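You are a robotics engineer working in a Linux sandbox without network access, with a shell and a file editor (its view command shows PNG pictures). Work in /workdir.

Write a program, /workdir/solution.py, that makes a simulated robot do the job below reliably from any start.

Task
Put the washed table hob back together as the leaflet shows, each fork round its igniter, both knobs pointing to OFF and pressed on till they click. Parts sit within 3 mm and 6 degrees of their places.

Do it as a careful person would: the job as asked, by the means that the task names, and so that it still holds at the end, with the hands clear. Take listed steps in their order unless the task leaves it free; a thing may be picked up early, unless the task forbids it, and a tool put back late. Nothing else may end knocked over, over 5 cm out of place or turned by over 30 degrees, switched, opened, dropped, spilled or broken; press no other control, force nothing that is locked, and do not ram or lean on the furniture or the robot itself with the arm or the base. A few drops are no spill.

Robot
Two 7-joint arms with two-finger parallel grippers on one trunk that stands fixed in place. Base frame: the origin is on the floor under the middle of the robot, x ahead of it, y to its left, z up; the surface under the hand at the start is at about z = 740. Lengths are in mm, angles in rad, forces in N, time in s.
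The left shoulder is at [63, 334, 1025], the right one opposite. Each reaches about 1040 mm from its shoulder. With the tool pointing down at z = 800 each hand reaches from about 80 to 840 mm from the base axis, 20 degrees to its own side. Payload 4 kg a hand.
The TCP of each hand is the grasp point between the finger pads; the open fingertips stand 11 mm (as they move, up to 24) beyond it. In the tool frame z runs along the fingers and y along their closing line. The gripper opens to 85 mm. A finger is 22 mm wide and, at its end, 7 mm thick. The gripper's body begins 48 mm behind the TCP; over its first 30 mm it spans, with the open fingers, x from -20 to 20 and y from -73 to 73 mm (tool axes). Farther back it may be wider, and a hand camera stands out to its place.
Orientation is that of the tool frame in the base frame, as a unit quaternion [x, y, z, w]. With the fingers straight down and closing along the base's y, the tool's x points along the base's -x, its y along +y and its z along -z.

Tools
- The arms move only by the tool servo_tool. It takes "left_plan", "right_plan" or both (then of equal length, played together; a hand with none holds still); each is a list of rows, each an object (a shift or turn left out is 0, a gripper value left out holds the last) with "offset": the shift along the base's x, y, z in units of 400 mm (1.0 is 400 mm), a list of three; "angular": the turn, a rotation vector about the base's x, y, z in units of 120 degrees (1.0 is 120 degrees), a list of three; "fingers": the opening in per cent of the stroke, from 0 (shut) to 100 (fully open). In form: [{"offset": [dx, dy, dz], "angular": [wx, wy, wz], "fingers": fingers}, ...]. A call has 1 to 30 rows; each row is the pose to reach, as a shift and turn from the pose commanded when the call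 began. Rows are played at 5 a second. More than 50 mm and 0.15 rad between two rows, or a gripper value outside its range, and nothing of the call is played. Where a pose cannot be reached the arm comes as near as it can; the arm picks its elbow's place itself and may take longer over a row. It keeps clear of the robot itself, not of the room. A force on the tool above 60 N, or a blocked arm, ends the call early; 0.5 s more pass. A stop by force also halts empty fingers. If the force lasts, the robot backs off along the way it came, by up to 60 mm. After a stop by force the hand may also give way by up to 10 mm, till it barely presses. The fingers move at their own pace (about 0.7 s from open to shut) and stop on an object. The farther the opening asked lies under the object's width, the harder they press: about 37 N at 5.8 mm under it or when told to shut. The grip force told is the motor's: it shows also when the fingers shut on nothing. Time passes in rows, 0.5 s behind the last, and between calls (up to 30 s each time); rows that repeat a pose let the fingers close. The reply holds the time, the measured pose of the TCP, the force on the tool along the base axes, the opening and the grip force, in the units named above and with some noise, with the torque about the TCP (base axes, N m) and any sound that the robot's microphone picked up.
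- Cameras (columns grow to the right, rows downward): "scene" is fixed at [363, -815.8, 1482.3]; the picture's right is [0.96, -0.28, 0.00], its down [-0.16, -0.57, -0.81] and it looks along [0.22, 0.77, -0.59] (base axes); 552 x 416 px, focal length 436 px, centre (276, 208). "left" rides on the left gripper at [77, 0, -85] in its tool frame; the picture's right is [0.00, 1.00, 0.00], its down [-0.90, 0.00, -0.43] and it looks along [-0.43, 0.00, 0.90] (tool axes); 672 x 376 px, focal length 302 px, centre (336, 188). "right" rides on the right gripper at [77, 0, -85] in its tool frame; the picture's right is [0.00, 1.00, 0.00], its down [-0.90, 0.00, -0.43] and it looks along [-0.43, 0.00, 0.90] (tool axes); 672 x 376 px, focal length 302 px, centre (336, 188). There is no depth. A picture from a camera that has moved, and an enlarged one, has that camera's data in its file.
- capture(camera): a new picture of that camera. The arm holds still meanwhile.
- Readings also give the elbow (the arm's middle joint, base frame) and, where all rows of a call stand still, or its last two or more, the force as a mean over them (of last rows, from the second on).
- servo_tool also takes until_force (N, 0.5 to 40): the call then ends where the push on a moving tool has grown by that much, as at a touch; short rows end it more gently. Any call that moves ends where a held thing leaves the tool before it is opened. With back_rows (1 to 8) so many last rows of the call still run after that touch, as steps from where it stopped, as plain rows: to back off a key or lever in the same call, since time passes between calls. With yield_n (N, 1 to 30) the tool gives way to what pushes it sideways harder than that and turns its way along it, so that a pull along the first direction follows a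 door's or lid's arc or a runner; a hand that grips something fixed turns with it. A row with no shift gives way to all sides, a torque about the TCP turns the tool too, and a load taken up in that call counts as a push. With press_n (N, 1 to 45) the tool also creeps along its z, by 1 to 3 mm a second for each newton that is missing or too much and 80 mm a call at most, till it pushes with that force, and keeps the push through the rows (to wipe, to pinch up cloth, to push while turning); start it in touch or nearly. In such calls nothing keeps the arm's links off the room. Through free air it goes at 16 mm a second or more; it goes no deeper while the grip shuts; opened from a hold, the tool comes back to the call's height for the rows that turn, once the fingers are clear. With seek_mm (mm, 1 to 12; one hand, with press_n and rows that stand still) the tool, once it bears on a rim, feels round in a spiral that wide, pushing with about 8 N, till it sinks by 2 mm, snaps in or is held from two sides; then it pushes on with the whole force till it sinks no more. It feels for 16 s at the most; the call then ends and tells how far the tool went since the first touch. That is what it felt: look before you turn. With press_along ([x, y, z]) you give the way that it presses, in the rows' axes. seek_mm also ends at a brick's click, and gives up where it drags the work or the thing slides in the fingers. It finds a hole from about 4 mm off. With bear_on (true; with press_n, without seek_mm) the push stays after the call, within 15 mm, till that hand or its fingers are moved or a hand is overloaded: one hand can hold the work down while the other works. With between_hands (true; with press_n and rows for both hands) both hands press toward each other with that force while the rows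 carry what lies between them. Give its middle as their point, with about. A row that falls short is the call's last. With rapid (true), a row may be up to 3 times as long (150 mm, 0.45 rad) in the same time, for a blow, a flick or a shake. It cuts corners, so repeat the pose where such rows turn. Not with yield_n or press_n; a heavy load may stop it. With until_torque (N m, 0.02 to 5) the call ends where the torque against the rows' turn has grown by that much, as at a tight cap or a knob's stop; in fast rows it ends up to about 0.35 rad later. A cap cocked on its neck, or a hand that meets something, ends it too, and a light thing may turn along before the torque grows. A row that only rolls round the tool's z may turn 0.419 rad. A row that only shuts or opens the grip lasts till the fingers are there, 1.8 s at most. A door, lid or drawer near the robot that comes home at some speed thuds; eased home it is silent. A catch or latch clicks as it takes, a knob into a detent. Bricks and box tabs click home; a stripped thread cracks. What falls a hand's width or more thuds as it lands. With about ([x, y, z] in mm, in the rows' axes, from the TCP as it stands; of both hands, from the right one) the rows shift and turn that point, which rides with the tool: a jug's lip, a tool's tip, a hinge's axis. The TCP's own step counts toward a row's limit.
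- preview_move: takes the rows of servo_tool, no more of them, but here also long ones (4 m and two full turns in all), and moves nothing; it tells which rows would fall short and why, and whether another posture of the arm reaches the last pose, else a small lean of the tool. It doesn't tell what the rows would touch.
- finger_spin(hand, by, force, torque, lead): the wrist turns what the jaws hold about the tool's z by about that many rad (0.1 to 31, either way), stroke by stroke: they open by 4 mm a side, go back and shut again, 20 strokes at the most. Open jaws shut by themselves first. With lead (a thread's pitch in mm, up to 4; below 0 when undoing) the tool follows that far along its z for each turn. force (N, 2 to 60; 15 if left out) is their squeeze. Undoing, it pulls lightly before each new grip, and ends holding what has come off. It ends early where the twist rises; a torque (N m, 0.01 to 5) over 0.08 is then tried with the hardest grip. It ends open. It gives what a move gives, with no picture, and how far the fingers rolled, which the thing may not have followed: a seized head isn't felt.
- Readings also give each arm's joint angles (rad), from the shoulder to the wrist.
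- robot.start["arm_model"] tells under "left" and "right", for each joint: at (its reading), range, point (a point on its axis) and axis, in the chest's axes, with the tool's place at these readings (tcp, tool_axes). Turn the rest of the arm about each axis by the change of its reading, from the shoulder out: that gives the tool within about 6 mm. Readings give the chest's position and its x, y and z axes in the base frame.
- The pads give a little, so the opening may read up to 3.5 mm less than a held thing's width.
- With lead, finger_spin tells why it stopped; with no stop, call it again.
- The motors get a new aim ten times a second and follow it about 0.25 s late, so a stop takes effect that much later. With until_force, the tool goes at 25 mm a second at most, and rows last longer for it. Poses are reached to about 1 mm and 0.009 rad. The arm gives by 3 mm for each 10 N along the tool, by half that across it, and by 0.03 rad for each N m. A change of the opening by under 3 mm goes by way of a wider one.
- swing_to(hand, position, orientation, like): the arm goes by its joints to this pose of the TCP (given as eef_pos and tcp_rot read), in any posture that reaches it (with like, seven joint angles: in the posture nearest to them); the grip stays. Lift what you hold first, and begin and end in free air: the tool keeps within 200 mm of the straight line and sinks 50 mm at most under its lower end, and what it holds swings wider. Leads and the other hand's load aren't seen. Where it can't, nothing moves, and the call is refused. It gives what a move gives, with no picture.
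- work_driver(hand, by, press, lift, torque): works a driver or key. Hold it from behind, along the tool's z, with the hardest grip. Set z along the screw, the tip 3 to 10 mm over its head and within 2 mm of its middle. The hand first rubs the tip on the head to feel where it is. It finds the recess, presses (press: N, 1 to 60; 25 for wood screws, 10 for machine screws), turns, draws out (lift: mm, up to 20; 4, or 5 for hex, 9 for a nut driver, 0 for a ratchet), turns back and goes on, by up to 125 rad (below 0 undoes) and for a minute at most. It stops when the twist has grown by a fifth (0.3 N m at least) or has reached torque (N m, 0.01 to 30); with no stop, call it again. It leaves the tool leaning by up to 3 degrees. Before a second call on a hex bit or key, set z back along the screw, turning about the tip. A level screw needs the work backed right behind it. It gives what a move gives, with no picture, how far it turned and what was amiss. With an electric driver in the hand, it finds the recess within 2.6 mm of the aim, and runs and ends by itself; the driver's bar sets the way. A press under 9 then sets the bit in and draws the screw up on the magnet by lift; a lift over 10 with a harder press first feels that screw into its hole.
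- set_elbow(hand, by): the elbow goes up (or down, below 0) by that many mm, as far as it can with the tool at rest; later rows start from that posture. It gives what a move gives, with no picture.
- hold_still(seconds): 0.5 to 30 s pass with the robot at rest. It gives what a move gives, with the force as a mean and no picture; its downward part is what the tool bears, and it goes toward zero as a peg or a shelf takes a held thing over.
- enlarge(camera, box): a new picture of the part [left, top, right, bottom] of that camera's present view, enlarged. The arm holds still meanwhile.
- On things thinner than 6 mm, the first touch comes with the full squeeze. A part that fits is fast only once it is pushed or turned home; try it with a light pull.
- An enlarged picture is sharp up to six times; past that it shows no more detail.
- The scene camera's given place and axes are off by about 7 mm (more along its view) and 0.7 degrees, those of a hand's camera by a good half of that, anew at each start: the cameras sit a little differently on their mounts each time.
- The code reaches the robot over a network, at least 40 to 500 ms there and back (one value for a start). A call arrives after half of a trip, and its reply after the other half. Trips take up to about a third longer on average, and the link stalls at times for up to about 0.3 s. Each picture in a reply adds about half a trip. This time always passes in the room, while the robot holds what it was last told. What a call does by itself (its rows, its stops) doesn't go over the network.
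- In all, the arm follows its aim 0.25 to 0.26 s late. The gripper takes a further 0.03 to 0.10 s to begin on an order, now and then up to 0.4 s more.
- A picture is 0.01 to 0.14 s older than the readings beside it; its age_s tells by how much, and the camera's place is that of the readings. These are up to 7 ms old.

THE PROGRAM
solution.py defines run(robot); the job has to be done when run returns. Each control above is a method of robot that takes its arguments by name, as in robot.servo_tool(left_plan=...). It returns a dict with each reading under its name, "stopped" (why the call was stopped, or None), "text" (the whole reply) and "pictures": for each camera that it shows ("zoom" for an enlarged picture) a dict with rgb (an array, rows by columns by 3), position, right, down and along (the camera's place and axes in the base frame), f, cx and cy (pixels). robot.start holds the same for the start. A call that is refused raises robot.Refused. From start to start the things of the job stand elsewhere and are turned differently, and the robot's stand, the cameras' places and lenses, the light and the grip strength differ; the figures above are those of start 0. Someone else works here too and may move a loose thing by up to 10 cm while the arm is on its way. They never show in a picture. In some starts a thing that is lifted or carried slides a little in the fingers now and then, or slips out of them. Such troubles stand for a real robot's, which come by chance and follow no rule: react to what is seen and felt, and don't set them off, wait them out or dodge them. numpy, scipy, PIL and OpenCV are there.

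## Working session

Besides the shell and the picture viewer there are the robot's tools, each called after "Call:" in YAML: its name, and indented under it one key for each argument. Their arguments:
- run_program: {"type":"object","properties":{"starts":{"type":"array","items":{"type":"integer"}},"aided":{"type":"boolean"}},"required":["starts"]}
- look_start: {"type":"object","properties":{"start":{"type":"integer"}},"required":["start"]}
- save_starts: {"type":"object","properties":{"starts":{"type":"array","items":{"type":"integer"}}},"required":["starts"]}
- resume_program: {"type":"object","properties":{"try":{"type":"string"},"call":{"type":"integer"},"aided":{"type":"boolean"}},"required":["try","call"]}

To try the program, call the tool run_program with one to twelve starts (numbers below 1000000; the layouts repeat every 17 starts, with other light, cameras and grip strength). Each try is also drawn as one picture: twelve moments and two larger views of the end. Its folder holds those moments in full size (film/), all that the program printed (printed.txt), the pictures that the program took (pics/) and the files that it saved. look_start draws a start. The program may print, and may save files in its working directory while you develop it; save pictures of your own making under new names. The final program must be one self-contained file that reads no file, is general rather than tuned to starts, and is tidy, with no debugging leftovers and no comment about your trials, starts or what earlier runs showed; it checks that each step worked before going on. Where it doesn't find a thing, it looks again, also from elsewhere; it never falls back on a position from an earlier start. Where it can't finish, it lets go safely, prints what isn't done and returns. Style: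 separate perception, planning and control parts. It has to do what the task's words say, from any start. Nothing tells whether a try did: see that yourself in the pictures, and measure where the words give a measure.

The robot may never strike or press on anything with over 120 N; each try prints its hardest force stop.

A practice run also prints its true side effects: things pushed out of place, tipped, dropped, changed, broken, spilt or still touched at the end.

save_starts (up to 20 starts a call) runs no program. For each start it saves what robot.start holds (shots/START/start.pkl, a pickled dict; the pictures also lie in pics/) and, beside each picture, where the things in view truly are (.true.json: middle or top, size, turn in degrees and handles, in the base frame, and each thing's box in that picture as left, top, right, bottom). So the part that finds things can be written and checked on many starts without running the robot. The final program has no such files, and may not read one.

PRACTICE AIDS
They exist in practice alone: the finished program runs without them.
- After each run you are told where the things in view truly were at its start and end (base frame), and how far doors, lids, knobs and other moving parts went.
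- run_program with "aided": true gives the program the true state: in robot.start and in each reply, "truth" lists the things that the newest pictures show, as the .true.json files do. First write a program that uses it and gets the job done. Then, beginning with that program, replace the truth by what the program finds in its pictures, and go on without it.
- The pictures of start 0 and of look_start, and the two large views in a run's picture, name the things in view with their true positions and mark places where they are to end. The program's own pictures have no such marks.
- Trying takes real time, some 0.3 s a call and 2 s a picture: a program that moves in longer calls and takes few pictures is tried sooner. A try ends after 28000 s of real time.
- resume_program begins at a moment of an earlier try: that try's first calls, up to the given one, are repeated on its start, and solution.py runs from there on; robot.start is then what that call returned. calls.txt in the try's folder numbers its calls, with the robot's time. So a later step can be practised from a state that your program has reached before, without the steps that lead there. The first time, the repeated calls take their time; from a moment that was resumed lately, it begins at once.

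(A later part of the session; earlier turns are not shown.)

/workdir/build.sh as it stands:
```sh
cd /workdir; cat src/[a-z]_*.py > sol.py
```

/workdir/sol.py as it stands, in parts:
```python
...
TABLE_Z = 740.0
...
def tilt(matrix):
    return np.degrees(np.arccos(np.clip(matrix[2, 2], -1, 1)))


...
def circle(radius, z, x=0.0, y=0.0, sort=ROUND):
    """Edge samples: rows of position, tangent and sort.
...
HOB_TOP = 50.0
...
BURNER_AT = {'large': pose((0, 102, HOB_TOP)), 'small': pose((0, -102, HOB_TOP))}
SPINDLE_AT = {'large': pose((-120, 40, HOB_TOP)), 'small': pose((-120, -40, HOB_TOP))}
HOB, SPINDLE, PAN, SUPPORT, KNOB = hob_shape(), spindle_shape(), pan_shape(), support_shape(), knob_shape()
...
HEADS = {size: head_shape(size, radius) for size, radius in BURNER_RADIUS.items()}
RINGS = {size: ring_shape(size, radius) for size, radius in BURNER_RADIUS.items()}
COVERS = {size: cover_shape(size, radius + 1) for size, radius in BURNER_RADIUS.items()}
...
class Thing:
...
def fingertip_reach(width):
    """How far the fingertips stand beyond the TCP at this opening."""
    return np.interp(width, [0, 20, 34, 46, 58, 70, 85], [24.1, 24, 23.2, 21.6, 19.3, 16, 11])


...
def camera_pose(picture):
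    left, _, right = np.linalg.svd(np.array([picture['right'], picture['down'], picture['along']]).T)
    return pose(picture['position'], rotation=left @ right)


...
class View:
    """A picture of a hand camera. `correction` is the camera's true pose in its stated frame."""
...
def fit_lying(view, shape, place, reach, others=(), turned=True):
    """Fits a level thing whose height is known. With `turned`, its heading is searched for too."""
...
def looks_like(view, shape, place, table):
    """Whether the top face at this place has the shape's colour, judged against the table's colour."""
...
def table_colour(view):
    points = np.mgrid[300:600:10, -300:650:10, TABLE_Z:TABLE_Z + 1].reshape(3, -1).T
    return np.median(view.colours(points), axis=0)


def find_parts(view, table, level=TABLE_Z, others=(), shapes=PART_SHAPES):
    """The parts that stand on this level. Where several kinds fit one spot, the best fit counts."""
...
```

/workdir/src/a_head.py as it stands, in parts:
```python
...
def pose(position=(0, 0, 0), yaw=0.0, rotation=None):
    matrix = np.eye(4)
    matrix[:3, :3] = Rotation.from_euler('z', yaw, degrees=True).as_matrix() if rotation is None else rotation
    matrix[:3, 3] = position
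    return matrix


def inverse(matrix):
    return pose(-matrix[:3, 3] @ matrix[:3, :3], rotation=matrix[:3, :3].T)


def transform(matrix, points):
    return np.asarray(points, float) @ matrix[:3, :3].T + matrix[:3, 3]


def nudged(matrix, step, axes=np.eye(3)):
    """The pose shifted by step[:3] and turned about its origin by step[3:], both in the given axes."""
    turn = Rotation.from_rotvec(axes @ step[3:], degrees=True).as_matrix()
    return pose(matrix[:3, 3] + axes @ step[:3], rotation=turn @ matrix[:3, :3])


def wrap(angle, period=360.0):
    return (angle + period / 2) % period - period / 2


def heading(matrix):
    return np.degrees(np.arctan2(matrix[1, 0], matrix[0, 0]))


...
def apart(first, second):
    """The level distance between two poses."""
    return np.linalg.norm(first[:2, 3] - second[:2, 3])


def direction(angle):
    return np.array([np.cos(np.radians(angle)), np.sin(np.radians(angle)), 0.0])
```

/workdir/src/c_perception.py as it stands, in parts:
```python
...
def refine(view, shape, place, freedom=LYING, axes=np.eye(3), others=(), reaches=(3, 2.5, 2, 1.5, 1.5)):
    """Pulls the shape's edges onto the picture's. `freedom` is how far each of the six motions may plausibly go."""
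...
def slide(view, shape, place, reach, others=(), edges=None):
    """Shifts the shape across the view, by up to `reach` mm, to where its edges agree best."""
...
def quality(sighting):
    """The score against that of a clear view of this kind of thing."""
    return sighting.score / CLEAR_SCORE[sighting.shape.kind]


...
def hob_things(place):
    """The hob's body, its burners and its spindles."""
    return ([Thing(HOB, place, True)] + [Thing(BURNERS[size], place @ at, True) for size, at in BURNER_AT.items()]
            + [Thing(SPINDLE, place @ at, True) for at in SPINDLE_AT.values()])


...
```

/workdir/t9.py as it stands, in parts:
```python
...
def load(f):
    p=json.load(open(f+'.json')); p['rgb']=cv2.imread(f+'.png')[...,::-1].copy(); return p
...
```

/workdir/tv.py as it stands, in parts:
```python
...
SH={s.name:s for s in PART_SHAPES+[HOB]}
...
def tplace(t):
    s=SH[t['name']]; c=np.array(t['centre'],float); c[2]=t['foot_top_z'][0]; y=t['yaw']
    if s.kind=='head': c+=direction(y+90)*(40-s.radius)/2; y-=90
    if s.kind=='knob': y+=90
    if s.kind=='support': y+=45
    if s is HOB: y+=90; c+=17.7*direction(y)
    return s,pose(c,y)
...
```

```bash
cd /workdir; df -h . | tail -1; cat >> src/c_perception.py <<'E'


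def best_spots(sightings, count):
    """Groups sightings of one shape by place, and gives the places with the most support."""
    groups = []
    for fit in sorted(sightings, key=lambda fit: -quality(fit) * fit.cover):
        group = next((group for group in groups if apart(group[0].place, fit.place) < 25), None)
        if group is None:
            groups.append([fit])
        else:
            group.append(fit)
    support = [sum(quality(fit) * fit.cover - 0.55 for fit in group) for group in groups]
    return [groups[index][0].place for index in np.argsort(support)[::-1][:count] if support[index] > 0.2]


HELD = (3, 0.5, 4, 1.5, 5, 2)
LOOSE = (5, 5, 4, 4, 4, 10)


def fit_held(view, shape, expected):
    """The pose of the part in the fingers. It may have slid or swung since it was last seen."""
    axes = view.tool[:3, :3]
    best = refine(view, shape, expected, HELD, axes)
    if quality(best) < 0.85:
        for drop, swing in itertools.product((0, 5, 10), (0, -8, 8, -16, 16)):
            start = view.tool @ pose((0, 0, 15))
            start = nudged(start, np.array([0, 0, 0, 0, swing, 0]), axes) @ inverse(start) @ expected
            start = slide(view, shape, pose((0, 0, -drop)) @ start, 6)[1]
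            fit = refine(view, shape, start, HELD, axes)
            if fit.score * min(fit.cover / max(best.cover, 0.01), 1) > best.score + 0.04:
                best = fit
    return best


E
cat > src/d_planning.py <<'E'
# ======================================================================================
# Planning: which arm takes a part in which grip, and the way through the air
# ======================================================================================

SHOULDERS = {'left': np.array([60.0, 330.0, 1025.0]), 'right': np.array([60.0, -330.0, 1025.0])}
UPPER_ARM, FOREARM, WRIST_TO_TCP = 421.0, 314.0, 309.5


def hand_pose(position, yaw=0.0, lean=0.0, roll=0.0):
    """The tool pointing down, with its camera toward `yaw` and its fingertips leaning that way by `lean`."""
    turn = Rotation.from_euler('ZYX', [yaw, -lean, roll], degrees=True)
    return pose(position, rotation=turn.as_matrix() * (1, -1, -1))


def bearing(side, position):
    offset = np.asarray(position) - SHOULDERS[side]
    return np.degrees(np.arctan2(offset[..., 1], offset[..., 0]))


def excess(value, limit, scale):
    return (np.maximum(value - limit, 0) / scale) ** 2


def posture_cost(side, tools, rise=50.0):
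    """How awkward these tool poses, and those up to `rise` above them, are for the arm. Infinite out of reach."""
    fingers = tools[:, :3, 2]
    wrist = tools[:, :3, 3] - WRIST_TO_TCP * fingers - SHOULDERS[side]
    near, far = np.linalg.norm(wrist, axis=1), np.linalg.norm(wrist + (0, 0, rise), axis=1)
    outward = wrist * (1, 1, 0) / np.linalg.norm(wrist[:, :2], axis=1, keepdims=True)
    sideways = np.cross((0, 0, 1), outward)
    opening = np.arccos(np.clip((UPPER_ARM ** 2 + near ** 2 - FOREARM ** 2) / (2 * UPPER_ARM * near), -1, 1))
    elevation = (np.arcsin(wrist[:, 2] / near) + opening)[:, None]
    forearm = (wrist - UPPER_ARM * (np.cos(elevation) * outward + np.sin(elevation) * (0, 0, 1))) / FOREARM
    hinge = np.cross(forearm, fingers)
    bend = np.degrees(np.arcsin(np.clip((hinge * sideways).sum(1), -1, 1)))
    last_joint = np.degrees(np.abs(np.arctan2((hinge * tools[:, :3, 0]).sum(1), -(hinge * tools[:, :3, 1]).sum(1))))
    yaw = np.degrees(np.arctan2(tools[:, 1, 0], tools[:, 0, 0]))
    twist = np.maximum(last_joint, np.abs(wrap(yaw - bearing(side, tools[:, :3, 3]))))
    cost = excess(far, 695, 15) + excess(-near, -300, 25) + excess(-bend, -18, 10) + excess(twist, 120, 25) + (twist / 200) ** 2
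    return np.where((far < 727) & (near > 255) & (bend > 3) & (twist < 166), cost, np.inf)


def hand_points(width):
    """Points on the underside of the fingers, the gripper's body and the camera, in the tool frame."""
    tip, gap = fingertip_reach(width), width / 2
    points = [(x, side * (gap + y), tip - up) for x in np.linspace(-11, 11, 5) for side in (-1, 1)
              for y, up in ((0, 0), (7, 0), (12, 15), (15, 30), (23, 40), (30, 48))]
    for x_span, y_span, z in (((-20, 20), (-73, 73), -48), ((-58, -35), (-30, 30), -73), ((62, 95), (-18, 18), -68)):
        points += [(x, y, z) for x in np.linspace(*x_span, 4) for y in np.linspace(*y_span, int(np.ptp(y_span) / 11) + 1)]
    return np.array(points)


def underside_points(shape):
    """Points that fill the underside of a part, in its own frame."""
    radius = max(shape.radius, 40 if shape.kind == 'head' else 0)
    return np.vstack([circle(r, 0)[::3, :3] for r in np.linspace(radius, 5, int(radius / 15) + 1)])


def gaps(thing, points):
    """For each solid of a thing: how far beside it the points are, and how far above its top."""
    for kind, frame, size in thing.shape.solids:
        x, y, z = np.moveaxis(transform(inverse(thing.place @ frame), points), -1, 0)
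        spans = [(np.hypot(x, y), *size[:2])] if kind == 'tube' else [(x, *size[:2]), (y, *size[2:4])]
        yield np.sqrt(sum((value - np.clip(value, low, high)) ** 2 for value, low, high in spans)), z - size[-1]


def placed_points(tools, points):
    return np.einsum('nij,mj->nmi', tools[:, :3, :3], points) + tools[:, None, :3, 3]


def crowding_cost(tools, width, things):
    """How close the hand comes to the things when it is lowered to these poses. Infinite where it touches one."""
    points, cost = placed_points(tools, hand_points(width)), np.zeros(len(tools))
    for thing in things:
        if np.linalg.norm(tools[:, :2, 3] - thing.place[:2, 3], axis=1).min() < thing.shape.radius + 130:
            room = np.min([np.hypot(beside, np.maximum(above, 0)).min(1) for beside, above in gaps(thing, points)], axis=0)
            cost += np.where(room < 1.5, np.inf, excess(-room, -14, 6))
    return cost


def lift_needed(tools, points, things, margin):
    """How far each tool pose has to rise for the points on it to pass over the table and the things."""
    points = placed_points(tools, points)
    lift = TABLE_Z + margin - points[..., 2].min(1)
    for thing in things:
        for beside, above in gaps(thing, points):
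            lift = np.maximum(lift, np.where(beside < margin, margin - above, -np.inf).max(1))
    return np.maximum(lift, 0)


@dataclass(eq=False)
class Grip:
    tool: np.ndarray        # the tool's pose in the part's frame
    width: float            # the opening on the part
    cost: float


def grips(shape):
    """The ways to hold a part. The fingertips always stay above its underside."""
    def grip(point, yaw, width, lean=0, roll=0, cost=0.0):
        lowest_corner = 11 * np.sin(np.radians(abs(lean)))
        pad = 0 if shape is PAN else 4
        tool = hand_pose(np.add(point, (0, 0, lowest_corner + pad)), yaw, lean, roll) @ pose((0, 0, pad - fingertip_reach(width)))
        return Grip(tool, width, cost + (lean / 14) ** 2 * (2 if lean < 0 else 1))

    leans = (0, 5, 10, 15, 20)
    if shape is PAN:
        return [grip((59.6, 0, 0), -90 * side, 35.5, roll=4 * side) for side in (-1, 1)]
    if shape is SUPPORT:
        return [grip((68, 0, 37), 180, 6.6, lean) for lean in (*leans, 25, 30)]
    if shape is KNOB:
        return [grip((0, 0, 14.5), yaw, 11.9, lean) for yaw in (0, 180) for lean in (-20, -10, *leans, 25, 30)]
    if shape.kind == 'head':
        return [grip((0, 0, 6), yaw + skew, 2 * shape.radius, lean, cost=(skew / 40) ** 2)
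                for yaw in (0, 180) for skew in (0, -15, 15, -30, 30) for lean in (-10, *leans)]
    return [grip((0, 0, 2 if shape.kind == 'ring' else 4), 0, 2 * shape.radius, lean) for lean in leans]


APPROACH_GAP = {'pan': 11, 'head': 18, 'ring': 18, 'cover': 18, 'support': 22, 'knob': 18}
RELEASE_GAP = {'pan': 9, 'head': 12, 'ring': 12, 'cover': 12, 'support': 14, 'knob': 12}


@dataclass(eq=False)
class Transfer:
    side: str
    grip: Grip
    start: np.ndarray       # the part's pose where it is taken, turned so that the grip applies
    end: np.ndarray         # and where it is set down
    cost: float


class Planner:
    def __init__(self):
        self.failed = []    # (side, tool pose) of attempts that went wrong; others are tried first

    def best_turns(self, side, shape, place, gap, things, near=None):
        """For each grip: the cost and the pose of the best of the part's equivalent turns at this place."""
        choices = grips(shape)
        turns = np.array([place @ pose(yaw=yaw) for yaw in np.arange(0, 360, shape.period or 15)])
        tools = np.concatenate([turns @ grip.tool for grip in choices])
        cost = posture_cost(side, tools)
        usable = np.isfinite(cost)
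        if usable.any():
            raised = pose((0, 0, 7 if shape is PAN else 0)) @ tools[usable]
            cost[usable] += crowding_cost(raised, choices[0].width + gap, things)
        for failed_side, failed in self.failed:
            cost += 3 * (failed_side == side) * (self.difference(tools, failed) < 25)
        if near is not None:
            cost += np.minimum(self.difference(tools, near) / 15, 1.5) if near is not False else 1.5
        cost = cost.reshape(len(choices), -1)
        return cost.min(1), turns[cost.argmin(1)]

    @staticmethod
    def difference(tools, other):
        return (np.linalg.norm(tools[:, :3, 3] - other[:3, 3], axis=1)
                + 40 * np.linalg.norm(tools[:, :3, :3] - other[:3, :3], axis=(1, 2)))

    def direct(self, shape, start, end, things, hovering=None):
        """The best transfer in one grip, or None. `hovering` is a transfer for which an arm already waits."""
        best = None
        for side in SHOULDERS:
            near = hovering and (hovering.side == side and hovering.start @ hovering.grip.tool)
            taking, starts = self.best_turns(side, shape, start, APPROACH_GAP[shape.kind], things, near)
            if np.isfinite(taking).any():
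                setting, ends = self.best_turns(side, shape, end, RELEASE_GAP[shape.kind], things)
                for grip, cost, first, last in zip(grips(shape), taking + setting, starts, ends):
                    if cost + grip.cost < (best.cost if best else np.inf):
                        best = Transfer(side, grip, first, last, cost + grip.cost)
        return best

    def free_spots(self, shape, things):
        """Some spots on the table, apart from each other, with room for the part and the fingers."""
        spots = np.mgrid[340:620:20, -260:640:20, TABLE_Z:TABLE_Z + 1].reshape(3, -1).T
        room = np.min([beside for thing in things for beside, _ in gaps(thing, spots)], axis=0) - shape.radius
        room = np.minimum(room, spots[:, 0] - 270 - shape.radius)
        chosen = []
        for index in np.argsort(np.abs(spots[:, 1]) / 20 - np.minimum(room, 45)):
            if room[index] > 12 and all(np.linalg.norm(spots[index] - spot) > 90 for spot in chosen):
                chosen.append(spots[index])
        return chosen[:8]

    def route(self, shape, start, end, things, hovering=None):
        """The next transfer toward the end: straight there, or first to a spot from which it goes better.

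        Gives the transfer, or None, and whether it is the last one.
        """
        best = self.direct(shape, start, end, things, hovering)
        total, last = best.cost if best else np.inf, True
        if total > DETOUR_COST:
            yaws = np.arange(0, shape.period, 45) if shape.period > 45 else [0]
            for spot, yaw in itertools.product(self.free_spots(shape, things), yaws):
                second = self.direct(shape, pose(spot, yaw), end, things)
                if second and second.cost + DETOUR_COST < total:
                    first = self.direct(shape, start, pose(spot, yaw), things, hovering)
                    if first and first.cost + second.cost + DETOUR_COST < total:
                        best, total, last = first, first.cost + second.cost + DETOUR_COST, False
        return best, last


DETOUR_COST = 8.0


def polar(side, tool, twist_near=0.0):
    """A tool pose as bearing and distance from the shoulder, height, yaw against that bearing, lean and roll."""
    yaw, pitch, roll = Rotation.from_matrix(tool[:3, :3] * (1, -1, -1)).as_euler('ZYX', degrees=True)
    azimuth = bearing(side, tool[:3, 3])
    distance = np.linalg.norm((tool[:3, 3] - SHOULDERS[side])[:2])
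    return np.array([azimuth, distance, tool[2, 3], twist_near + wrap(yaw - azimuth - twist_near), -pitch, roll])


def from_polar(side, azimuth, distance, z, twist, lean, roll):
    return hand_pose(SHOULDERS[side] * (1, 1, 0) + distance * direction(azimuth) + (0, 0, z), azimuth + twist, lean, roll)


def air_path(side, start, twist, goal, points, things, floor, step):
    """Tool poses, one for each row, that lead over the things to the goal. `points` stay above `floor` on the way."""
    course = np.linspace(polar(side, start, twist), polar(side, goal), 41)
    tools = np.array([from_polar(side, *stop) for stop in course])
    from_ends = np.minimum(*(np.linalg.norm(tools[:, :2, 3] - end[:2, 3], axis=1) for end in (start, goal)))
    lift = np.maximum(lift_needed(tools, points, things, 12), floor - placed_points(tools, points)[..., 2].min(1) - excess(-from_ends, -40, 4))
    lift = ndimage.maximum_filter1d(lift + np.minimum(from_ends / 4, 10) * (lift > 0), 3)
    heights = course[:, 2] + lift
    heights = np.minimum(np.maximum.accumulate(heights), np.maximum.accumulate(heights[::-1])[::-1])
    course = np.vstack([course[0], np.c_[course[:, :2], heights, course[:, 3:]], course[-1]])
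    tools = np.array([from_polar(side, *stop) for stop in course])
    turns = Rotation.from_matrix(tools[1:, :3, :3] @ tools[:-1, :3, :3].transpose(0, 2, 1)).magnitude()
    shifts = np.linalg.norm(np.diff(tools[:, :3, 3], axis=0) * (1, 1, 1.6), axis=1)
    effort = np.r_[0, np.cumsum(np.maximum(shifts / step, turns / 0.135) + 1e-6)]
    marks = np.cumsum(np.r_[0.5, np.ones(int(effort[-1])), 0.5])
    stops = np.array([np.interp(marks / marks[-1] * effort[-1], effort, column) for column in course.T]).T
    return [from_polar(side, *stop) for stop in stops]


E
sh build.sh
cat > tp.py <<'E'
from tv import *
import json,glob,time,sys
def layout(i):
    T={}
    for f in glob.glob(f'shots/{i}/pics/*.true.json'):
        for t in json.load(open(f))['things']:
            if t['name'] in SH: T[t['name'],tuple(t['centre'])]=t
    L=[tplace(t) for t in T.values()]
    hob=[p for s,p in L if s is HOB][0]
    return hob,[Thing(s,p) for s,p in L if s is not HOB]
SEAT={'pan':(50,0),'head':(57,180),'ring':(76,0),'cover':(81,0),'support':(50,45),'knob':(52,0)}
if __name__=='__main__':
  for i in range(17):
    hob,parts=layout(i); things=hob_things(hob)+parts; P=Planner(); t0=time.time(); out=f'{i:2d} n={len(parts)} '
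    for kind,(z,turn) in SEAT.items():
        for size in ('large','small'):
            at=hob@(SPINDLE_AT if kind=='knob' else BURNER_AT)[size]; seat=pose(np.r_[at[:2,3],740+z],heading(hob)+turn)
            c=[t for t in parts if not t.fixed and t.shape.kind==kind and (size in t.shape.name or kind in('pan','support','knob'))]
            if not c: out+=' ?'; continue
            t=min(c,key=lambda t:apart(t.place,seat)) if kind=='knob' else max(c,key=lambda t:t.place[1,3]*np.sign(seat[1,3]-hob[1,3]))
            tr,last=P.route(t.shape,t.place,seat,[o for o in things if o is not t])
            if tr is None: out+=' |NONE'
            else: out+=' |%s%s%2.0f %4.1f'%('' if last else '*',tr.side[0],polar(tr.side,tr.end@tr.grip.tool)[4],tr.cost)
            t.place=seat; t.fixed=True
    print(out,' %.1fs'%(time.time()-t0))
E
python tp.py
```

```text
/dev/vda        252G  1.8G   80G   3% /
 0 n=12  |l-0  5.0 |l-0  7.5 |l 5  0.5 |l10  1.3 |l 5  1.4 |l10  1.6 |l 5  1.2 |l10  2.5 |l10  0.6 |r10  0.5 |r25  3.6 |l-0  4.1  0.2s
 1 n=12  |r-0  5.0 |l-0  5.0 |r-0  0.4 |l 5  0.5 |l10  1.7 |l 5  1.0 |r 5  1.2 |l 5  1.3 |r-0  0.0 |l-0  0.0 |r25  5.2 |l20  5.5  0.2s
 2 n=12  |l-0  5.0 |r-0  6.6 |l-0  1.5 |l10  1.1 |l 5  1.0 |l10  1.4 |l 5  1.2 |l10  1.7 |l-0  0.1 |r-0  0.1 |l-0  2.6 |r-0  0.8  0.2s
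 3 n=12  |l-0  5.0 |*r-0  0.0 |l-0  2.2 |l-10  2.6 |l-0  1.2 |l10  1.3 |l-0  1.1 |l10  1.7 |l-0  0.1 |r20  2.3 |l-0  4.5 |l-0  0.6  0.3s
 4 n=12  |l-0  5.0 |r-0  6.0 |l-0  1.2 |r10  2.4 |l 5  0.9 |r10  1.4 |l 5  1.2 |r15  2.1 |l-0  0.0 |r-0  0.0 |l-0  0.6 |r-0  0.8  0.2s
 5 n=12  |l-0  5.0 |r-0  5.2 |l-0  0.5 |l 5  0.8 |l 5  0.9 |r10  1.3 |l-0  1.1 |l 5  1.3 |l-0  0.0 |r-0  0.1 |l-0  0.6 |r-0  0.7  0.2s
 6 n=12  |l-0  5.0 |l-0  5.0 |l-0  0.7 |r 5  2.2 |l-0  0.9 |r 5  1.0 |l-0  1.1 |r-0  1.2 |l-0  0.1 |r10  0.6 |l-0  4.1 |r-0  0.8  0.2s
 7 n=12  |l-0  5.0 |l-0  5.0 |l-0  0.4 |l 5  0.6 |l 5  0.8 |l 5  1.0 |l-0  1.1 |l 5  1.5 |l-0  0.1 |r10  0.5 |l-0  0.7 |l 5  0.7  0.2s
 8 n=12  |l-0  5.0 |l-0  6.3 |l-0  1.3 |l10  1.4 |l 5  0.8 |l10  1.3 |l-0  1.2 |l10  1.6 |l-0  0.1 |l15  1.2 |l-0  0.6 |l-0  0.8  0.2s
 9 n=12  |l-0  5.0 |*r-0  0.0 |l-0  0.6 |l10  1.2 |l 5  0.8 |l10  1.7 |l-0  1.2 |l10  1.8 |l 5  0.2 |r10  0.6 |l 5  1.3 |l-0  0.7  0.2s
10 n=12  |l-0  5.0 |l-0  5.0 |l-10  1.4 |r10  1.4 |l-0  0.9 |l 5  1.0 |l-0  1.2 |l-0  1.2 |l-0  0.1 |r-0  0.0 |l-0  4.2 |l-0  0.8  0.2s
11 n=12  |l-0  5.0 |r 0  5.1 |l-0  0.4 |r 5  0.8 |l 5  0.8 |r10  1.3 |l-0  1.1 |l10  1.6 |l-0  0.1 |r-0  0.1 |l-0  0.9 |r-0  0.6  0.2s
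12 n=12  |l-0  5.0 |r-0  8.4 |l-0  0.5 |r15  2.6 |l-0  1.1 |r10  2.2 |l 5  1.2 |r15  2.1 |l-0  0.1 |r 5  0.2 |l-0  0.6 |r-0  0.6  0.2s
13 n=12  |l-0  5.0 |r-0  8.1 |l 5  0.5 |r15  3.6 |l 5  0.8 |r10  1.8 |l 5  1.2 |r15  2.2 |l 5  0.2 |r 5  0.2 |r 5  0.7 |r-0  0.6  0.2s
14 n=12  |r-0  5.0 |l-0  5.0 |l-0  1.5 |r15  5.6 |l 5  0.8 |l 5  1.0 |r-0  1.1 |l-0  1.2 |r-0  0.0 |l-0  0.1 |l15  1.9 |l10  4.1  0.2s
15 n=12  |l 0  5.0 |l-0  7.0 |l-0  0.8 |l10  1.1 |l-0  1.5 |l10  1.6 |l-0  1.1 |l10  1.9 |l 5  0.2 |r 5  0.2 |l-0  0.6 |r-0  0.8  0.2s
16 n=12  |l-0  5.0 |l-0  5.4 |l-0  0.4 |l-0  1.1 |l 5  0.8 |l-0  1.2 |l-0  1.2 |l-0  1.2 |l10  1.1 |r25  3.6 |*l30  6.9 |l-0  1.8  1.0s
```

```bash
cd /workdir; sed -i 's/7 if shape is PAN else 0/14 if shape is PAN else 0/' src/d_planning.py
cat > src/e_control.py <<'E'
# ======================================================================================
# Control: one arm with its gripper and camera
# ======================================================================================

class Trouble(Exception):
    """A step did not go as it should."""


class Arm:
    def __init__(self, robot, side):
        self.robot, self.side = robot, side
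        self.read(robot.start)
        picture = robot.start['pictures'][side]
        self.mount = inverse(self.tool) @ camera_pose(picture)
        self.correction = np.eye(4)
        self.views = [View(picture, self.tool, self.width, self.correction)]
        self.table = table_colour(self.views[0])
        self.parked = False

    def read(self, reply):
        self.tool = pose(reply[self.side + '_eef_pos'], rotation=Rotation.from_quat(reply[self.side + '_tcp_rot']).as_matrix())
        self.width = reply[self.side + '_grip_width']
        self.force = np.array(reply[self.side + '_force'])
        last_joint = np.degrees(reply[self.side + '_joint angles'][6])
        self.twist = -last_joint if self.side == 'left' else last_joint
        self.heard = str(reply.get('heard') or '')

    def look(self):
        picture = self.robot.capture(camera=self.side)['pictures'][self.side]
        return View(picture, camera_pose(picture) @ inverse(self.mount), self.width, self.correction)

    def call(self, tools, width=None, **options):
        """Plays these tool poses, one to a row. Gives the reason if the call was stopped."""
        rows = []
        for tool in tools:
            turn = Rotation.from_matrix(tool[:3, :3] @ self.tool[:3, :3].T).as_rotvec(degrees=True)
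            rows.append({'offset': ((tool - self.tool)[:3, 3] / 400).tolist(), 'angular': (turn / 120).tolist()})
        if width is not None:
            rows[0]['fingers'] = float(np.clip(width / 0.85, 0, 100))
        self.parked = False
        try:
            reply = self.robot.servo_tool(**{self.side + '_plan': rows}, **options)
        except self.robot.Refused as refusal:
            raise Trouble(f'a move was refused ({refusal})')
        self.read(reply)
        return reply['stopped']

    def play(self, tools, width=None):
        """Plays any number of poses through free air, and comes to rest."""
        tools = [*tools, tools[-1]]
        while tools:
            turns = Rotation.from_matrix(np.array(tools[:30])[:, :3, :3] @ self.tool[:3, :3].T).magnitude()
            count = int(np.argmax(np.r_[turns > 2.9, True]))
            stopped = self.call(tools[:count], width)
            if stopped:
                raise Trouble(stopped)
            tools = tools[count:]
            if tools:
                tools = self.line_to(tools[0]) + tools[1:]

    def line_to(self, goal, step=40.0, start=None):
        start = self.tool if start is None else start
        motion = np.r_[(goal - start)[:3, 3], Rotation.from_matrix(goal[:3, :3] @ start[:3, :3].T).as_rotvec(degrees=True)]
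        count = 1 + int(max(np.linalg.norm(motion[:3]) / step, np.linalg.norm(motion[3:]) / 8.2))
        return [nudged(start, motion * (index + 1) / count) for index in range(count)]

    def miss(self, goal):
        """By how many mm and degrees the tool misses a pose."""
        turn = Rotation.from_matrix(goal[:3, :3] @ self.tool[:3, :3].T).magnitude()
        return np.linalg.norm((goal - self.tool)[:3, 3]), np.degrees(turn)

    def move(self, *goals, step=30.0, width=None):
        """Goes straight through these poses."""
        starts = (self.tool, *goals)
        self.play([tool for start, goal in zip(starts, goals) for tool in self.line_to(goal, step, start)], width)

    def settle(self, goal, within):
        """Corrects what is left of the way to a pose."""
        for _ in range(3):
            if apart(goal, self.tool) < within and self.miss(goal)[0] < 2.5 and self.miss(goal)[1] < 0.8:
                return
            self.move(goal)
        if self.miss(goal)[0] > 3 or self.miss(goal)[1] > 2:
            raise Trouble('the arm does not reach its pose')

    def travel(self, goal, things, load=None, width=None):
        """Goes to a pose over all things. `load` are points on a held part, in the tool frame."""
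        points = np.vstack([hand_points(self.width), hand_points(width or self.width)] + ([] if load is None else [load]))
        step = 46 if load is None else 36
        self.play(air_path(self.side, self.tool, self.twist, goal, points, things, TABLE_Z + 72, step), width)
        if self.miss(goal)[0] > 8 or self.miss(goal)[1] > 3:
            self.settle(goal, 3)

    def lower(self, goal, force):
        """Goes slowly toward a pose and stops at a touch. Tells whether it touched."""
        stopped = self.call(self.line_to(goal, 5)[:29] + [goal], until_force=force)
        if stopped and 'force' not in stopped:
            raise Trouble(stopped)
        return bool(stopped)

    def seek(self, force):
        """Feels round for the hole that the held part has just missed, and pushes it in."""
        self.call([self.tool] * 3, press_n=force, seek_mm=4, press_along=[0, 0, -1])

    def rise(self, height, step=25.0, width=None):
        self.move(pose((0, 0, height)) @ self.tool, step=step, width=width)

    def fingers(self, width):
        self.call([self.tool] * 2, width)


E
cat > src/f_job.py <<'E'
# ======================================================================================
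# The job
# ======================================================================================

@dataclass
class Step:
    """A step of the leaflet, done once for each burner."""
    shapes: dict            # the part's shape for each size of burner
    bases: tuple            # the kinds of things that it is centred on
    height: float           # of its underside above the table when seated
    turn: float             # its heading against the hob's; None where that is free
    play: float             # how far from the middle of its bases it may sit
    push: float             # the force at which setting it down ends


def both(shape):
    return dict.fromkeys(BURNER_AT, shape)


LEAFLET = [Step(both(PAN), ('burner',), 50, None, 2.9, 5),
           Step(HEADS, ('burner',), 57, 180, 1.8, 7),
           Step(RINGS, ('head',), 76, None, 1.8, 7),
           Step(COVERS, ('ring',), 81, None, 2.0, 7),
           Step(both(SUPPORT), ('burner', 'pan'), 50, 45, 2.0, 10),
           Step(both(KNOB), ('spindle',), 52, 0, 1.8, 16)]


class Job:
    def __init__(self, robot):
        self.arms = {side: Arm(robot, side) for side in SHOULDERS}
        self.planner = Planner()
        self.parts = [Thing(shape) for step in LEAFLET for shape in step.shapes.values()]
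        self.hob = []
        self.seated = {}    # (kind, size) -> the thing that is in its place on the hob

    def things(self, but=None):
        return [thing for thing in self.hob + self.parts if thing.place is not None and thing is not but]

    def use(self, side):
        """Gives an arm, with the other one out of its way."""
        for arm in self.arms.values():
            if arm.side != side:
                self.park(arm)
        return self.arms[side]

    def park(self, arm):
        if not arm.parked:
            outward = np.sign(SHOULDERS[arm.side][1])
            arm.travel(hand_pose((350, 480 * outward, 990), 25 * outward), self.things())
            arm.parked = True

    def look_from(self, side, eye, yaw=0.0, lean=0.0):
        arm = self.use(side)
        goal = hand_pose(eye, yaw, lean) @ pose(-arm.mount[:3, 3])
        arm.travel(goal, self.things(), width=85)
        return arm.look()

    # ---- Finding things

    def loose_sightings(self, arm, view, level=TABLE_Z):
        """The parts in a view that are neither seated nor pictures on the leaflet behind the hob."""
        fixed = [thing for thing in self.things() if thing.fixed]
        sightings = []
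        for fit in find_parts(view, arm.table, level, fixed):
            x, y, _ = transform(inverse(self.hob[0].place), fit.place[:3, 3])
            on_hob = -150 < x < 95 and abs(y) < 200
            behind = abs(y) < 250 and fit.place[0, 3] > self.hob[0].place[0, 3] + 170
            taken = any(thing.shape is fit.shape and apart(thing.place, fit.place) < 25 for thing in fixed)
            if on_hob == (level > TABLE_Z) and not behind and not taken:
                sightings.append(fit)
        return sightings

    def assign(self, sightings):
        """Gives each part whose place is not known the best spot that no other part claims."""
        for part in self.parts:
            if part.place is None:
                free = [fit for fit in sightings if fit.shape is part.shape
                        and all(apart(fit.place, other.place) > 25 for other in self.things() if not other.fixed)]
                part.place = next(iter(best_spots(free, 1)), None)

    def survey(self):
        """Finds the hob and the parts, and how each camera sits on its mount."""
        for side, eye, lean in OVERVIEWS:
            if eye in FIRST_EYES or not self.hob:
                self.arms[side].views.append(self.look_from(side, eye, 0, lean))
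                found = [place for arm in self.arms.values() for place in map(find_hob, arm.views[::-1]) if place is not None]
                self.hob = hob_things(found[0]) if found else []
        if not self.hob:
            raise Trouble('the hob was not found')
        self.assign([fit for arm in self.arms.values() for view in arm.views for fit in self.loose_sightings(arm, view)])
        for side in ('right', 'left'):
            self.calibrate(self.arms[side])
        self.seated = dict(zip([(kind, size) for kind in ('burner', 'spindle') for size in BURNER_AT], self.hob[1:]))
        for part in self.parts:
            if part.place is None:
                self.search(part)

    def calibrate(self, arm):
        x, y, _ = self.hob[0].place[:3, 3]
        y = y + 100 if arm.side == 'left' else min(y - 100, 0)
        for shift in (0, -50, 50):
            yaw = bearing(arm.side, (x - 120, y + shift, 0))
            for back, aside, z, turn, lean in ((120, 0, 1040, 0, 35), (210, 80, 1010, 100, 0), (210, -80, 1010, -100, 0), (200, 0, 960, 0, 10)):
                arm.views.append(self.look_from(arm.side, (x - back, y + shift + aside, z), yaw + turn, lean))
            correction = calibrate(arm.views, self.things())
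            if correction is not None:
                arm.correction, arm.views = correction, []
                return
        raise Trouble(f'the {arm.side} camera could not be calibrated')

    def search(self, part, near=None):
        """Looks for a part: round the place where it was last, then over the whole table."""
        part.place, looks = None, []
        if near is not None:
            for (back, aside, z, turn, lean), side in itertools.product(NEAR_LOOKS, sorted(SHOULDERS, key=lambda side: self.arms[side].parked)):
                yaw = bearing(side, near[:3, 3]) + turn
                eye = np.r_[near[:2, 3], z] - back * direction(yaw) + aside * direction(yaw + 90)
                tool = hand_pose(eye, yaw, lean) @ pose(-self.arms[side].mount[:3, 3])
                if posture_cost(side, tool[None], 0)[0] < 8 and len(looks) < 3:
                    looks.append((side, eye, yaw, lean))
        for side, eye, yaw, lean in looks + [(side, eye, 0, lean) for side, eye, lean in OVERVIEWS]:
            view = self.look_from(side, eye, yaw, lean)
            for level in (TABLE_Z, TABLE_Z + HOB_TOP):
                self.assign(self.loose_sightings(self.arms[side], view, level))
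                if part.place is not None:
                    return
        raise Trouble(f'the {part.shape.name} was not found')

    # ---- Moving one part

    def seat_pose(self, step, size):
        middle = np.mean([self.seated[kind, size].place[:2, 3] for kind in step.bases], axis=0)
        return pose(np.r_[middle, TABLE_Z + step.height], heading(self.hob[0].place) + (step.turn or 0))

    def approach(self, part, seat):
        """Brings a hand over the part and confirms its place from there. Gives the transfer, and whether it is the last."""
        hovering = None
        for _ in range(5):
            transfer, last = self.planner.route(part.shape, part.place, seat, self.things(part), hovering)
            if transfer is None:
                raise Trouble(f'the {part.shape.name} cannot be brought to its place')
            arm, grasp = self.use(transfer.side), transfer.start @ transfer.grip.tool
            if hovering and hovering.side == transfer.side and Planner.difference(grasp[None], hovering.start @ hovering.grip.tool) < 30:
                return transfer, last
            over = pose((0, 0, part.shape.height + 38)) @ grasp
            arm.travel(over, self.things(), width=transfer.grip.width + APPROACH_GAP[part.shape.kind])
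            view = arm.look()
            fit = fit_lying(view, part.shape, part.place, 12, [thing for thing in self.things(part) if thing.fixed])
            if quality(fit) > 0.72 and fit.cover > 0.4 and looks_like(view, part.shape, fit.place, arm.table):
                part.place, hovering = fit.place, transfer
            else:
                self.search(part, part.place)
                hovering = None
        raise Trouble(f'the place of the {part.shape.name} could not be confirmed')

    def take(self, arm, part, transfer):
        """Grips the part and lifts it a little. Gives its pose in the tool frame."""
        shape, grip = part.shape, transfer.grip
        grasp = transfer.start @ grip.tool
        tips = transform(grasp, (0, 0, fingertip_reach(grip.width)))[2] - part.place[2, 3]
        entry = pose((0, 0, shape.height - tips + 8)) @ grasp
        arm.move(pose((0, 0, arm.tool[2, 3] - grasp[2, 3] - 10)) @ grasp, entry)
        arm.settle(entry, 1.0)
        arm.lower(pose((0, 0, -5 if shape is PAN else 0)) @ grasp, 3.5)
        if arm.tool[2, 3] - grasp[2, 3] > (4 if shape is PAN else 2.5):
            raise Trouble('the fingers met something on the way down')
        arm.fingers(0)
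        held = inverse(arm.tool) @ transfer.start
        held[1, 3] = inverse(grip.tool)[1, 3]
        closed = arm.width
        self.check_grip(arm, grip.width, 3.5)
        arm.rise(20, step=10)
        self.check_grip(arm, closed, 1.5)
        return held

    @staticmethod
    def check_grip(arm, width, tolerance):
        if abs(arm.width - width) > tolerance:
            raise Trouble(f'the fingers are {arm.width:.1f} mm apart instead of {width:.1f}')

    def carry(self, arm, part, held, end):
        """Carries the part to where the camera sees both it and its place. Gives that view and its pose in the tool frame."""
        back = 0 if part.shape in (PAN, SUPPORT) else 28
        goal = end @ inverse(held)
        goal = pose(-back * direction(heading(goal))) @ goal
        load = transform(held, underside_points(part.shape))
        points = np.vstack([load, hand_points(arm.width)])
        lift = lift_needed(np.array([goal, end @ inverse(held)]), points, self.things(), 12).max()
        closed = arm.width
        arm.travel(pose((0, 0, max(lift, 26))) @ goal, self.things(), load)
        self.check_grip(arm, closed, 2.5)
        view = arm.look()
        fit = fit_held(view, part.shape, view.tool @ held)
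        if quality(fit) > 0.6:
            held = inverse(view.tool) @ fit.place
        return view, held

    def sight_bases(self, view, step, size, part):
        """Measures the things that the part is centred on, as this arm sees them."""
        for kind in step.bases:
            base = self.seated[kind, size]
            fit = fit_lying(view, base.shape, base.place, 3, [*self.things(base), part], turned=False)
            if quality(fit) > 0.65 and fit.cover > 0.25:
                base.place = fit.place

    def set_down(self, arm, part, held, end, push):
        """Lowers the part into its place till it bears there."""
        goal = end @ inverse(held)
        entry = pose((0, 0, 15)) @ goal
        arm.move(pose((0, 0, arm.tool[2, 3] - goal[2, 3])) @ goal, entry)
        arm.settle(entry, 0.5)
        arm.lower(pose((0, 0, -2 - 0.35 * push)) @ goal, push)
        return arm.tool[2, 3] - goal[2, 3]

    def let_go(self, arm, shape):
        arm.fingers(arm.width + RELEASE_GAP[shape.kind])
        arm.rise(shape.height + 35)

    def inspect(self, arm, part, step, size):
        """Tells from a picture whether the part sits in its place."""
        view = arm.look()
        self.sight_bases(view, step, size, part)
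        seat = self.seat_pose(step, size)
        fit = fit_lying(view, part.shape, part.place, 6, self.things(part), turned=step.turn is None)
        free = refine(view, part.shape, fit.place, LOOSE, others=self.things(part))
        turn = 0 if step.turn is None else wrap(heading(fit.place) - heading(seat), part.shape.period)
        part.place = fit.place
        return (quality(fit) > 0.6 and apart(fit.place, seat) < step.play and abs(turn) < 4.5
                and abs(free.place[2, 3] - seat[2, 3]) < 3 and tilt(free.place) < 3)

    def bring(self, part, step, size):
        """One go at moving the part: to its seat, or to a spot on the way. Tells whether it is seated."""
        transfer, last = self.approach(part, self.seat_pose(step, size))
        arm = self.arms[transfer.side]
        try:
            held = self.take(arm, part, transfer)
            part.place, aim = None, self.seat_pose(step, size)
            view, held = self.carry(arm, part, held, transfer.end)
            end = transfer.end
            if last:
                self.sight_bases(view, step, size, Thing(part.shape, view.tool @ held))
                end = pose((self.seat_pose(step, size) - aim)[:3, 3]) @ end
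            short = self.set_down(arm, part, held, end, step.push if last else 5)
            if last and short > 2.5 and part.shape is not PAN:
                arm.seek(step.push)
            self.let_go(arm, part.shape)
        except Trouble as trouble:
            print(f'{part.shape.name}: {trouble}; looking again')
            self.planner.failed.append((arm.side, transfer.start @ transfer.grip.tool))
            near = arm.tool
            self.let_go(arm, part.shape)
            self.search(part, near)
            return False
        part.place = end
        return last and self.inspect(arm, part, step, size)

    def choose(self, step, sizes):
        """The part and the burner to do next in a step: those of the easiest pairing."""
        def effort(part, size):
            transfer = self.planner.direct(part.shape, part.place, self.seat_pose(step, size), self.things(part))
            return (transfer.cost if transfer else 30) + apart(part.place, self.seat_pose(step, size)) / 200

        loose = [part for part in self.parts if not part.fixed and part.shape in step.shapes.values()]
        pairings = [list(zip(parts, sizes)) for parts in itertools.permutations(loose, len(sizes))
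                    if all(part.shape is step.shapes[size] for part, size in zip(parts, sizes))]
        return min(pairings, key=lambda pairs: sum(effort(*pair) for pair in pairs))[0]

    def assemble(self):
        self.survey()
        for step in LEAFLET:
            sizes = list(BURNER_AT)
            while sizes:
                part, size = self.choose(step, sizes)
                if not any(self.bring(part, step, size) for _ in range(8)):
                    raise Trouble(f'the {part.shape.name} could not be seated')
                part.fixed, self.seated[part.shape.kind, size] = True, part
                sizes.remove(size)


FIRST_EYES = [(560, 380, 1160), (620, 380, 1160), (560, -180, 1160), (620, -180, 1160)]
OVERVIEWS = [('left', (560, 380, 1160), 0), ('left', (620, 380, 1160), 28), ('right', (560, -180, 1160), 0), ('right', (620, -180, 1160), 28),
             ('left', (620, 130, 1160), 28), ('left', (560, 100, 1130), 0), ('left', (620, 540, 1130), 20), ('right', (620, -50, 1130), 28)]
NEAR_LOOKS = [(0, 0, 1070, 0, 25), (-110, 0, 1060, 0, 0), (-110, 0, 1060, 90, 0), (-110, 0, 1060, -90, 0), (100, 0, 1060, 0, 38)]


def run(robot):
    job = Job(robot)
    try:
        job.assemble()
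    except Trouble as trouble:
        print(f'Stopped: {trouble}.')
    for arm in job.arms.values():
        job.park(arm)
    undone = [part.shape.name for part in job.parts if not part.fixed]
    print('Not done: ' + ', '.join(undone) if undone else 'The hob is put together.')
E
cat > dev_tail.py <<'E'


# ---------------- development only
import pickle as _pk, time as _tm, traceback as _tb
_LOG = []
class _Rec:
    def __init__(s, r): s._r = r; s.start = r.start; s.Refused = r.Refused; s.n = 0; s.t = 0; s.truth = {}
    def __getattr__(s, name):
        f = getattr(s._r, name)
        def g(**kw):
            r = f(**kw); s.n += 1; s.t = r.get('clock', s.t)
            rec = {k: v for k, v in r.items() if k not in ('pictures', 'text')}
            if 'pictures' in r and r['pictures']:
                rec['pictures'] = {c: dict(p, rgb=cv2.imencode('.png', p['rgb'])[1]) for c, p in r['pictures'].items()}
            _LOG.append(('call', s.n, name, kw, rec))
            opts = {k: v for k, v in kw.items() if not k.endswith('_plan')}
            if name == 'servo_tool' and (r.get('heard') or (r['stopped'] and 'until_force' not in opts) or 'press_n' in opts):
                print('     call', s.n, opts, 'stopped:', r['stopped'], 'heard:', r.get('heard'), r['text'][-400:] if 'press_n' in opts else '')
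            return r
        return g
def _pp(p):
    return 'None' if p is None else '(%.1f %.1f %.1f h%.1f t%.1f)' % (*p[:3, 3], heading(p), tilt(p))
_R = [None]; _depth = [0]; _show = [False]
def _wrapf(name):
    f = globals()[name]
    def g(view, shape, place, *a, **k):
        _depth[0] += 1
        try: r = f(view, shape, place, *a, **k)
        finally: _depth[0] -= 1
        if _depth[0] == 0 and _show[0]:
            d = (r.place - place)[:3, 3]; ax = view.tool[:3, :3] if name == 'fit_held' else np.eye(3)
            rv = Rotation.from_matrix(r.place[:3, :3] @ place[:3, :3].T).as_rotvec(degrees=True)
            print('   #%d %-9s %-17s q%.2f c%.2f d[%.1f %.1f %.1f] r[%.1f %.1f %.1f] %s' % (_R[0].n, name, shape.name, quality(r), r.cover, *(d @ ax), *(rv @ ax), _pp(r.place)))
            oth = k.get('others', a[1] if name == 'fit_lying' and len(a) > 1 else ())
            _LOG.append(('fit', _R[0].n, name, shape.name, place, r.place, r.score, view.tool, view.width, inverse(view.stated) @ view.camera, [(o.shape.name, o.place) for o in oth]))
        return r
    globals()[name] = g
for _n in ('fit_lying', 'fit_held', 'refine'): _wrapf(_n)
def _quiet(obj, name):
    f = getattr(obj, name)
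    def g(*a, **k):
        old = _show[0]; _show[0] = False
        try: return f(*a, **k)
        finally: _show[0] = old
    setattr(obj, name, g)
_quiet(Job, 'survey'); _quiet(Job, 'search')
def _after(obj, name, fn):
    f = getattr(obj, name)
    def g(*a, **k):
        r = f(*a, **k); fn(r, *a, **k); return r
    setattr(obj, name, g)
def _tr(r, job, part, seat):
    t, last = r; a = polar(t.side, t.start @ t.grip.tool); b = polar(t.side, t.end @ t.grip.tool)
    print('%.0fs %s %s last=%s cost %.1f lean %.0f from az%.0f d%.0f tw%.0f to az%.0f d%.0f tw%.0f' % (_R[0].t, part.shape.name, t.side, last, t.cost, a[4], a[0], a[1], a[3], b[0], b[1], b[3]))
_after(Job, 'approach', _tr)
_after(Job, 'take', lambda r, job, arm, part, t: print('   #%d took w%.1f F%s held-nominal %s' % (_R[0].n, arm.width, arm.force, (r - inverse(t.grip.tool))[:3, 3].round(1))))
_after(Job, 'set_down', lambda r, job, arm, part, held, end, *a: print('   #%d set_down short %.1f off %s F%s' % (_R[0].n, r, (arm.tool @ held - end)[:2, 3].round(1), arm.force)))
_after(Job, 'inspect', lambda r, job, arm, part, step, size: print('   => seated', r, 'off', (part.place - job.seat_pose(step, size))[:2, 3].round(1)))
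_after(Job, 'search', lambda r, job, part, *a: print('   #%d search' % _R[0].n, part.shape.name, _pp(part.place)))
_after(Job, 'calibrate', lambda r, job, arm: print('%.0fs calib' % _R[0].t, arm.side, arm.correction[:3, 3].round(1), Rotation.from_matrix(arm.correction[:3, :3]).as_rotvec(degrees=True).round(2), _pp(job.hob[0].place)))
_run = run
def run(robot):
    _LOG.clear(); _R[0] = _Rec(robot); _show[0] = True; t0 = _tm.time()
    _LOG.append(('start', {k: v for k, v in robot.start.items() if k != 'pictures'}, {c: dict(p, rgb=cv2.imencode('.png', p['rgb'])[1]) for c, p in robot.start['pictures'].items()}))
    try: _run(_R[0])
    except Exception: print(_tb.format_exc())
    finally:
        _pk.dump(_LOG, open('log.pkl', 'wb')); print('robot %.0fs real %.0fs calls %d' % (_R[0].t, _tm.time() - t0, _R[0].n))
E
cat > build.sh <<'E'
cd /workdir; cat src/[a-z]_*.py > sol.py
if [ "$1" = dev ]; then cat sol.py dev_tail.py > solution.py; fi
if [ "$1" = final ]; then cp sol.py solution.py; fi
E
sh build.sh dev; python -c "import solution"; python tp.py | cut -c1-40
```

```text
 0 n=12  |l-0  2.1 |l-0  3.8 |l 5  0.5 |
 1 n=12  |r-0  2.0 |l-0  0.7 |r-0  0.4 |
 2 n=12  |l-0  2.0 |r-0  2.4 |l-0  1.5 |
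 3 n=12  |l-0  2.0 |*r-0  0.0 |l-0  2.2 
 4 n=12  |l-0  2.0 |r-0  1.8 |l-0  1.2 |
 5 n=12  |l-0  2.0 |r-0  0.8 |l-0  0.5 |
 6 n=12  |l-0  2.0 |l-0  0.7 |l-0  0.7 |
 7 n=12  |l-0  2.0 |l-0  0.7 |l-0  0.4 |
 8 n=12  |l-0  2.0 |l-0  2.2 |l-0  1.3 |
 9 n=12  |l-0  2.0 |*r-0  0.0 |l-0  0.6 
10 n=12  |l-0  2.0 |l-0  0.7 |l-10  1.4 
11 n=12  |l-0  2.0 |r 0  0.7 |l-0  0.4 |
12 n=12  |l-0  2.0 |r-0  4.9 |l-0  0.5 |
13 n=12  |l-0  2.0 |r-0  4.6 |l 5  0.5 |
14 n=12  |r-0  2.1 |l-0  0.7 |l-0  1.5 |
15 n=12  |l 0  2.0 |l-0  2.8 |l-0  0.8 |
16 n=12  |l-0  2.0 |l-0  1.0 |l-0  0.4 |
```

Call:
run_program:
  starts: [6]
  aided: true

```text
start 6: the program ran to its end; ended at 383 s after 222 calls; force stops 0; side effects: none; picture: runs/017_start6/film.png
truly, at the start (base frame, mm): table hob middle [634.0, 94.0, 780.0], turned -94.0 degrees; drip pan middle [518.0, 514.0, 745.0], turned -91.0 degrees; large burner head middle [353.0, 367.0, 751.0], turned -125.0 degrees; large flame ring middle [388.0, 200.0, 745.0], turned -59.0 degrees; large flame cover middle [287.0, 83.0, 747.0], turned -169.0 degrees; pan support middle [702.0, 434.0, 770.0], turned 90.0 degrees; drip pan middle [380.0, -194.0, 745.0], turned 92.0 degrees; small burner head middle [439.0, 4.0, 751.0], turned 169.0 degrees; small flame ring middle [389.0, 115.0, 745.0], turned -1.0 degrees; small flame cover middle [346.0, -44.0, 747.0], turned -88.0 degrees; pan support middle [833.0, -260.0, 770.0], turned -77.0 degrees; hob knob middle [439.0, 355.0, 754.0], turned 81.0 degrees; hob knob middle [593.0, -212.0, 754.0], turned -5.0 degrees
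truly, at the end (base frame, mm): table hob middle [634.0, 94.0, 780.0], turned -94.0 degrees; drip pan middle [658.0, 194.0, 795.0], turned -124.0 degrees; large burner head middle [653.0, 195.0, 808.0], turned -95.0 degrees; large flame ring middle [659.0, 193.0, 821.0], turned -63.0 degrees; large flame cover middle [659.0, 193.0, 828.0], turned -142.0 degrees; pan support middle [659.0, 193.0, 820.0], turned -4.0 degrees; drip pan middle [645.0, -9.0, 795.0], turned 119.0 degrees; small burner head middle [636.0, -8.0, 808.0], turned -93.0 degrees; small flame cover middle [644.0, -7.0, 828.0], turned -92.0 degrees; pan support middle [645.0, -9.0, 820.0], turned -4.0 degrees; hob knob middle [529.0, 61.0, 806.0], turned -93.0 degrees; hob knob middle [534.0, 141.0, 806.0], turned -94.0 degrees
.00 d[-0.4 1.2 0.0] r[0.0 0.0 0.9] (593.0 -212.1 740.0 h84.7 t0.0)
327s hob knob right last=True cost 0.9 lean -0 from az12 d546 tw72 to az45 d668 tw-48
   #196 took w12.2 F[ 0.1 -0.1  0.3] held-nominal [-0.5  0.   0.3]
   #198 fit_held  hob knob          q1.23 c0.59 d[-1.4 0.7 2.0] r[0.5 0.8 0.1] (504.9 142.0 815.3 h-3.6 t1.0)
   #198 fit_lying spindle           q0.94 c1.00 d[-0.4 1.0 0.0] r[0.0 0.0 -0.5] (534.1 141.0 790.0 h-4.1 t0.0)
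   #200 set_down short 9.0 off [-0.6 -0.1] F[-0.8 -0.9  0.6]
     call 201 {'press_n': 16, 'seek_mm': 4, 'press_along': [0, 0, -1]} stopped: stopped in row 3 (right hand): it sank and bears again, or is held from two sides; the commanded pose is now the measured one heard: snap ght_elbow: [379.9, -123.2, 1205.2]
right joints allow a turn about the tool's z of: [2.269, -4.363]
the right tool went since the first touch: [-0.7, -0.9, -0.8]
chest position: [-0.1, -0.0, 1024.8]
chest axes: [[1.0, 0.0, 0.0], [0.0, 1.0, 0.0], [0.0, 0.0, 1.0]]
heard: snap
stopped in row 3 (right hand): it sank and bears again, or is held from two sides; the commanded pose is now the measured one
   #204 fit_lying spindle           q0.00 c0.29 d[0.0 0.0 0.0] r[0.0 0.0 0.0] (534.1 141.0 790.0 h-4.1 t0.0)
   #204 fit_lying hob knob          q1.10 c1.00 d[-0.5 -0.3 0.0] r[0.0 0.0 -0.0] (533.7 140.8 792.0 h-3.6 t0.0)
   #204 refine    hob knob          q1.10 c1.00 d[0.2 0.1 0.6] r[0.4 0.6 0.2] (533.9 140.9 792.6 h-3.3 t0.7)
   => seated True off [-0.5 -0.3]
   #207 fit_lying hob knob          q1.03 c1.00 d[-0.2 -0.0 0.0] r[0.0 0.0 1.0] (439.2 353.9 740.0 h170.3 t0.0)
355s hob knob left last=True cost 3.1 lean -0 from az4 d380 tw-13 to az-30 d542 tw-154
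   #211 took w11.6 F[0.2 0.8 0.1] held-nominal [-0.3  0.   0.5]
   #214 fit_held  hob knob          q1.07 c0.52 d[-1.0 -0.5 0.5] r[-0.8 0.4 0.0] (558.8 58.4 860.7 h-3.3 t0.8)
   #214 fit_lying spindle           q0.89 c1.00 d[0.2 -0.3 0.0] r[0.0 0.0 3.8] (529.8 59.8 790.0 h0.2 t0.0)
     call 217 {'until_force': 16} stopped: None heard: snap 
   #217 set_down short 0.1 off [0.7 0.1] F[-4.4  1.8 11.7]
   #220 fit_lying spindle           q0.00 c0.00 d[0.0 0.0 0.0] r[0.0 0.0 0.0] (529.8 59.8 790.0 h0.2 t0.0)
   #220 fit_lying hob knob          q1.18 c1.00 d[0.0 0.2 0.0] r[0.0 0.0 0.6] (529.9 60.0 792.0 h-2.9 t0.0)
   #220 refine    hob knob          q1.19 c1.00 d[0.6 0.0 -1.2] r[0.2 -1.0 0.1] (530.5 60.0 790.8 h-2.8 t1.0)
   => seated True off [0.  0.2]
The hob is put together.
robot 383s real 413s calls 222
```

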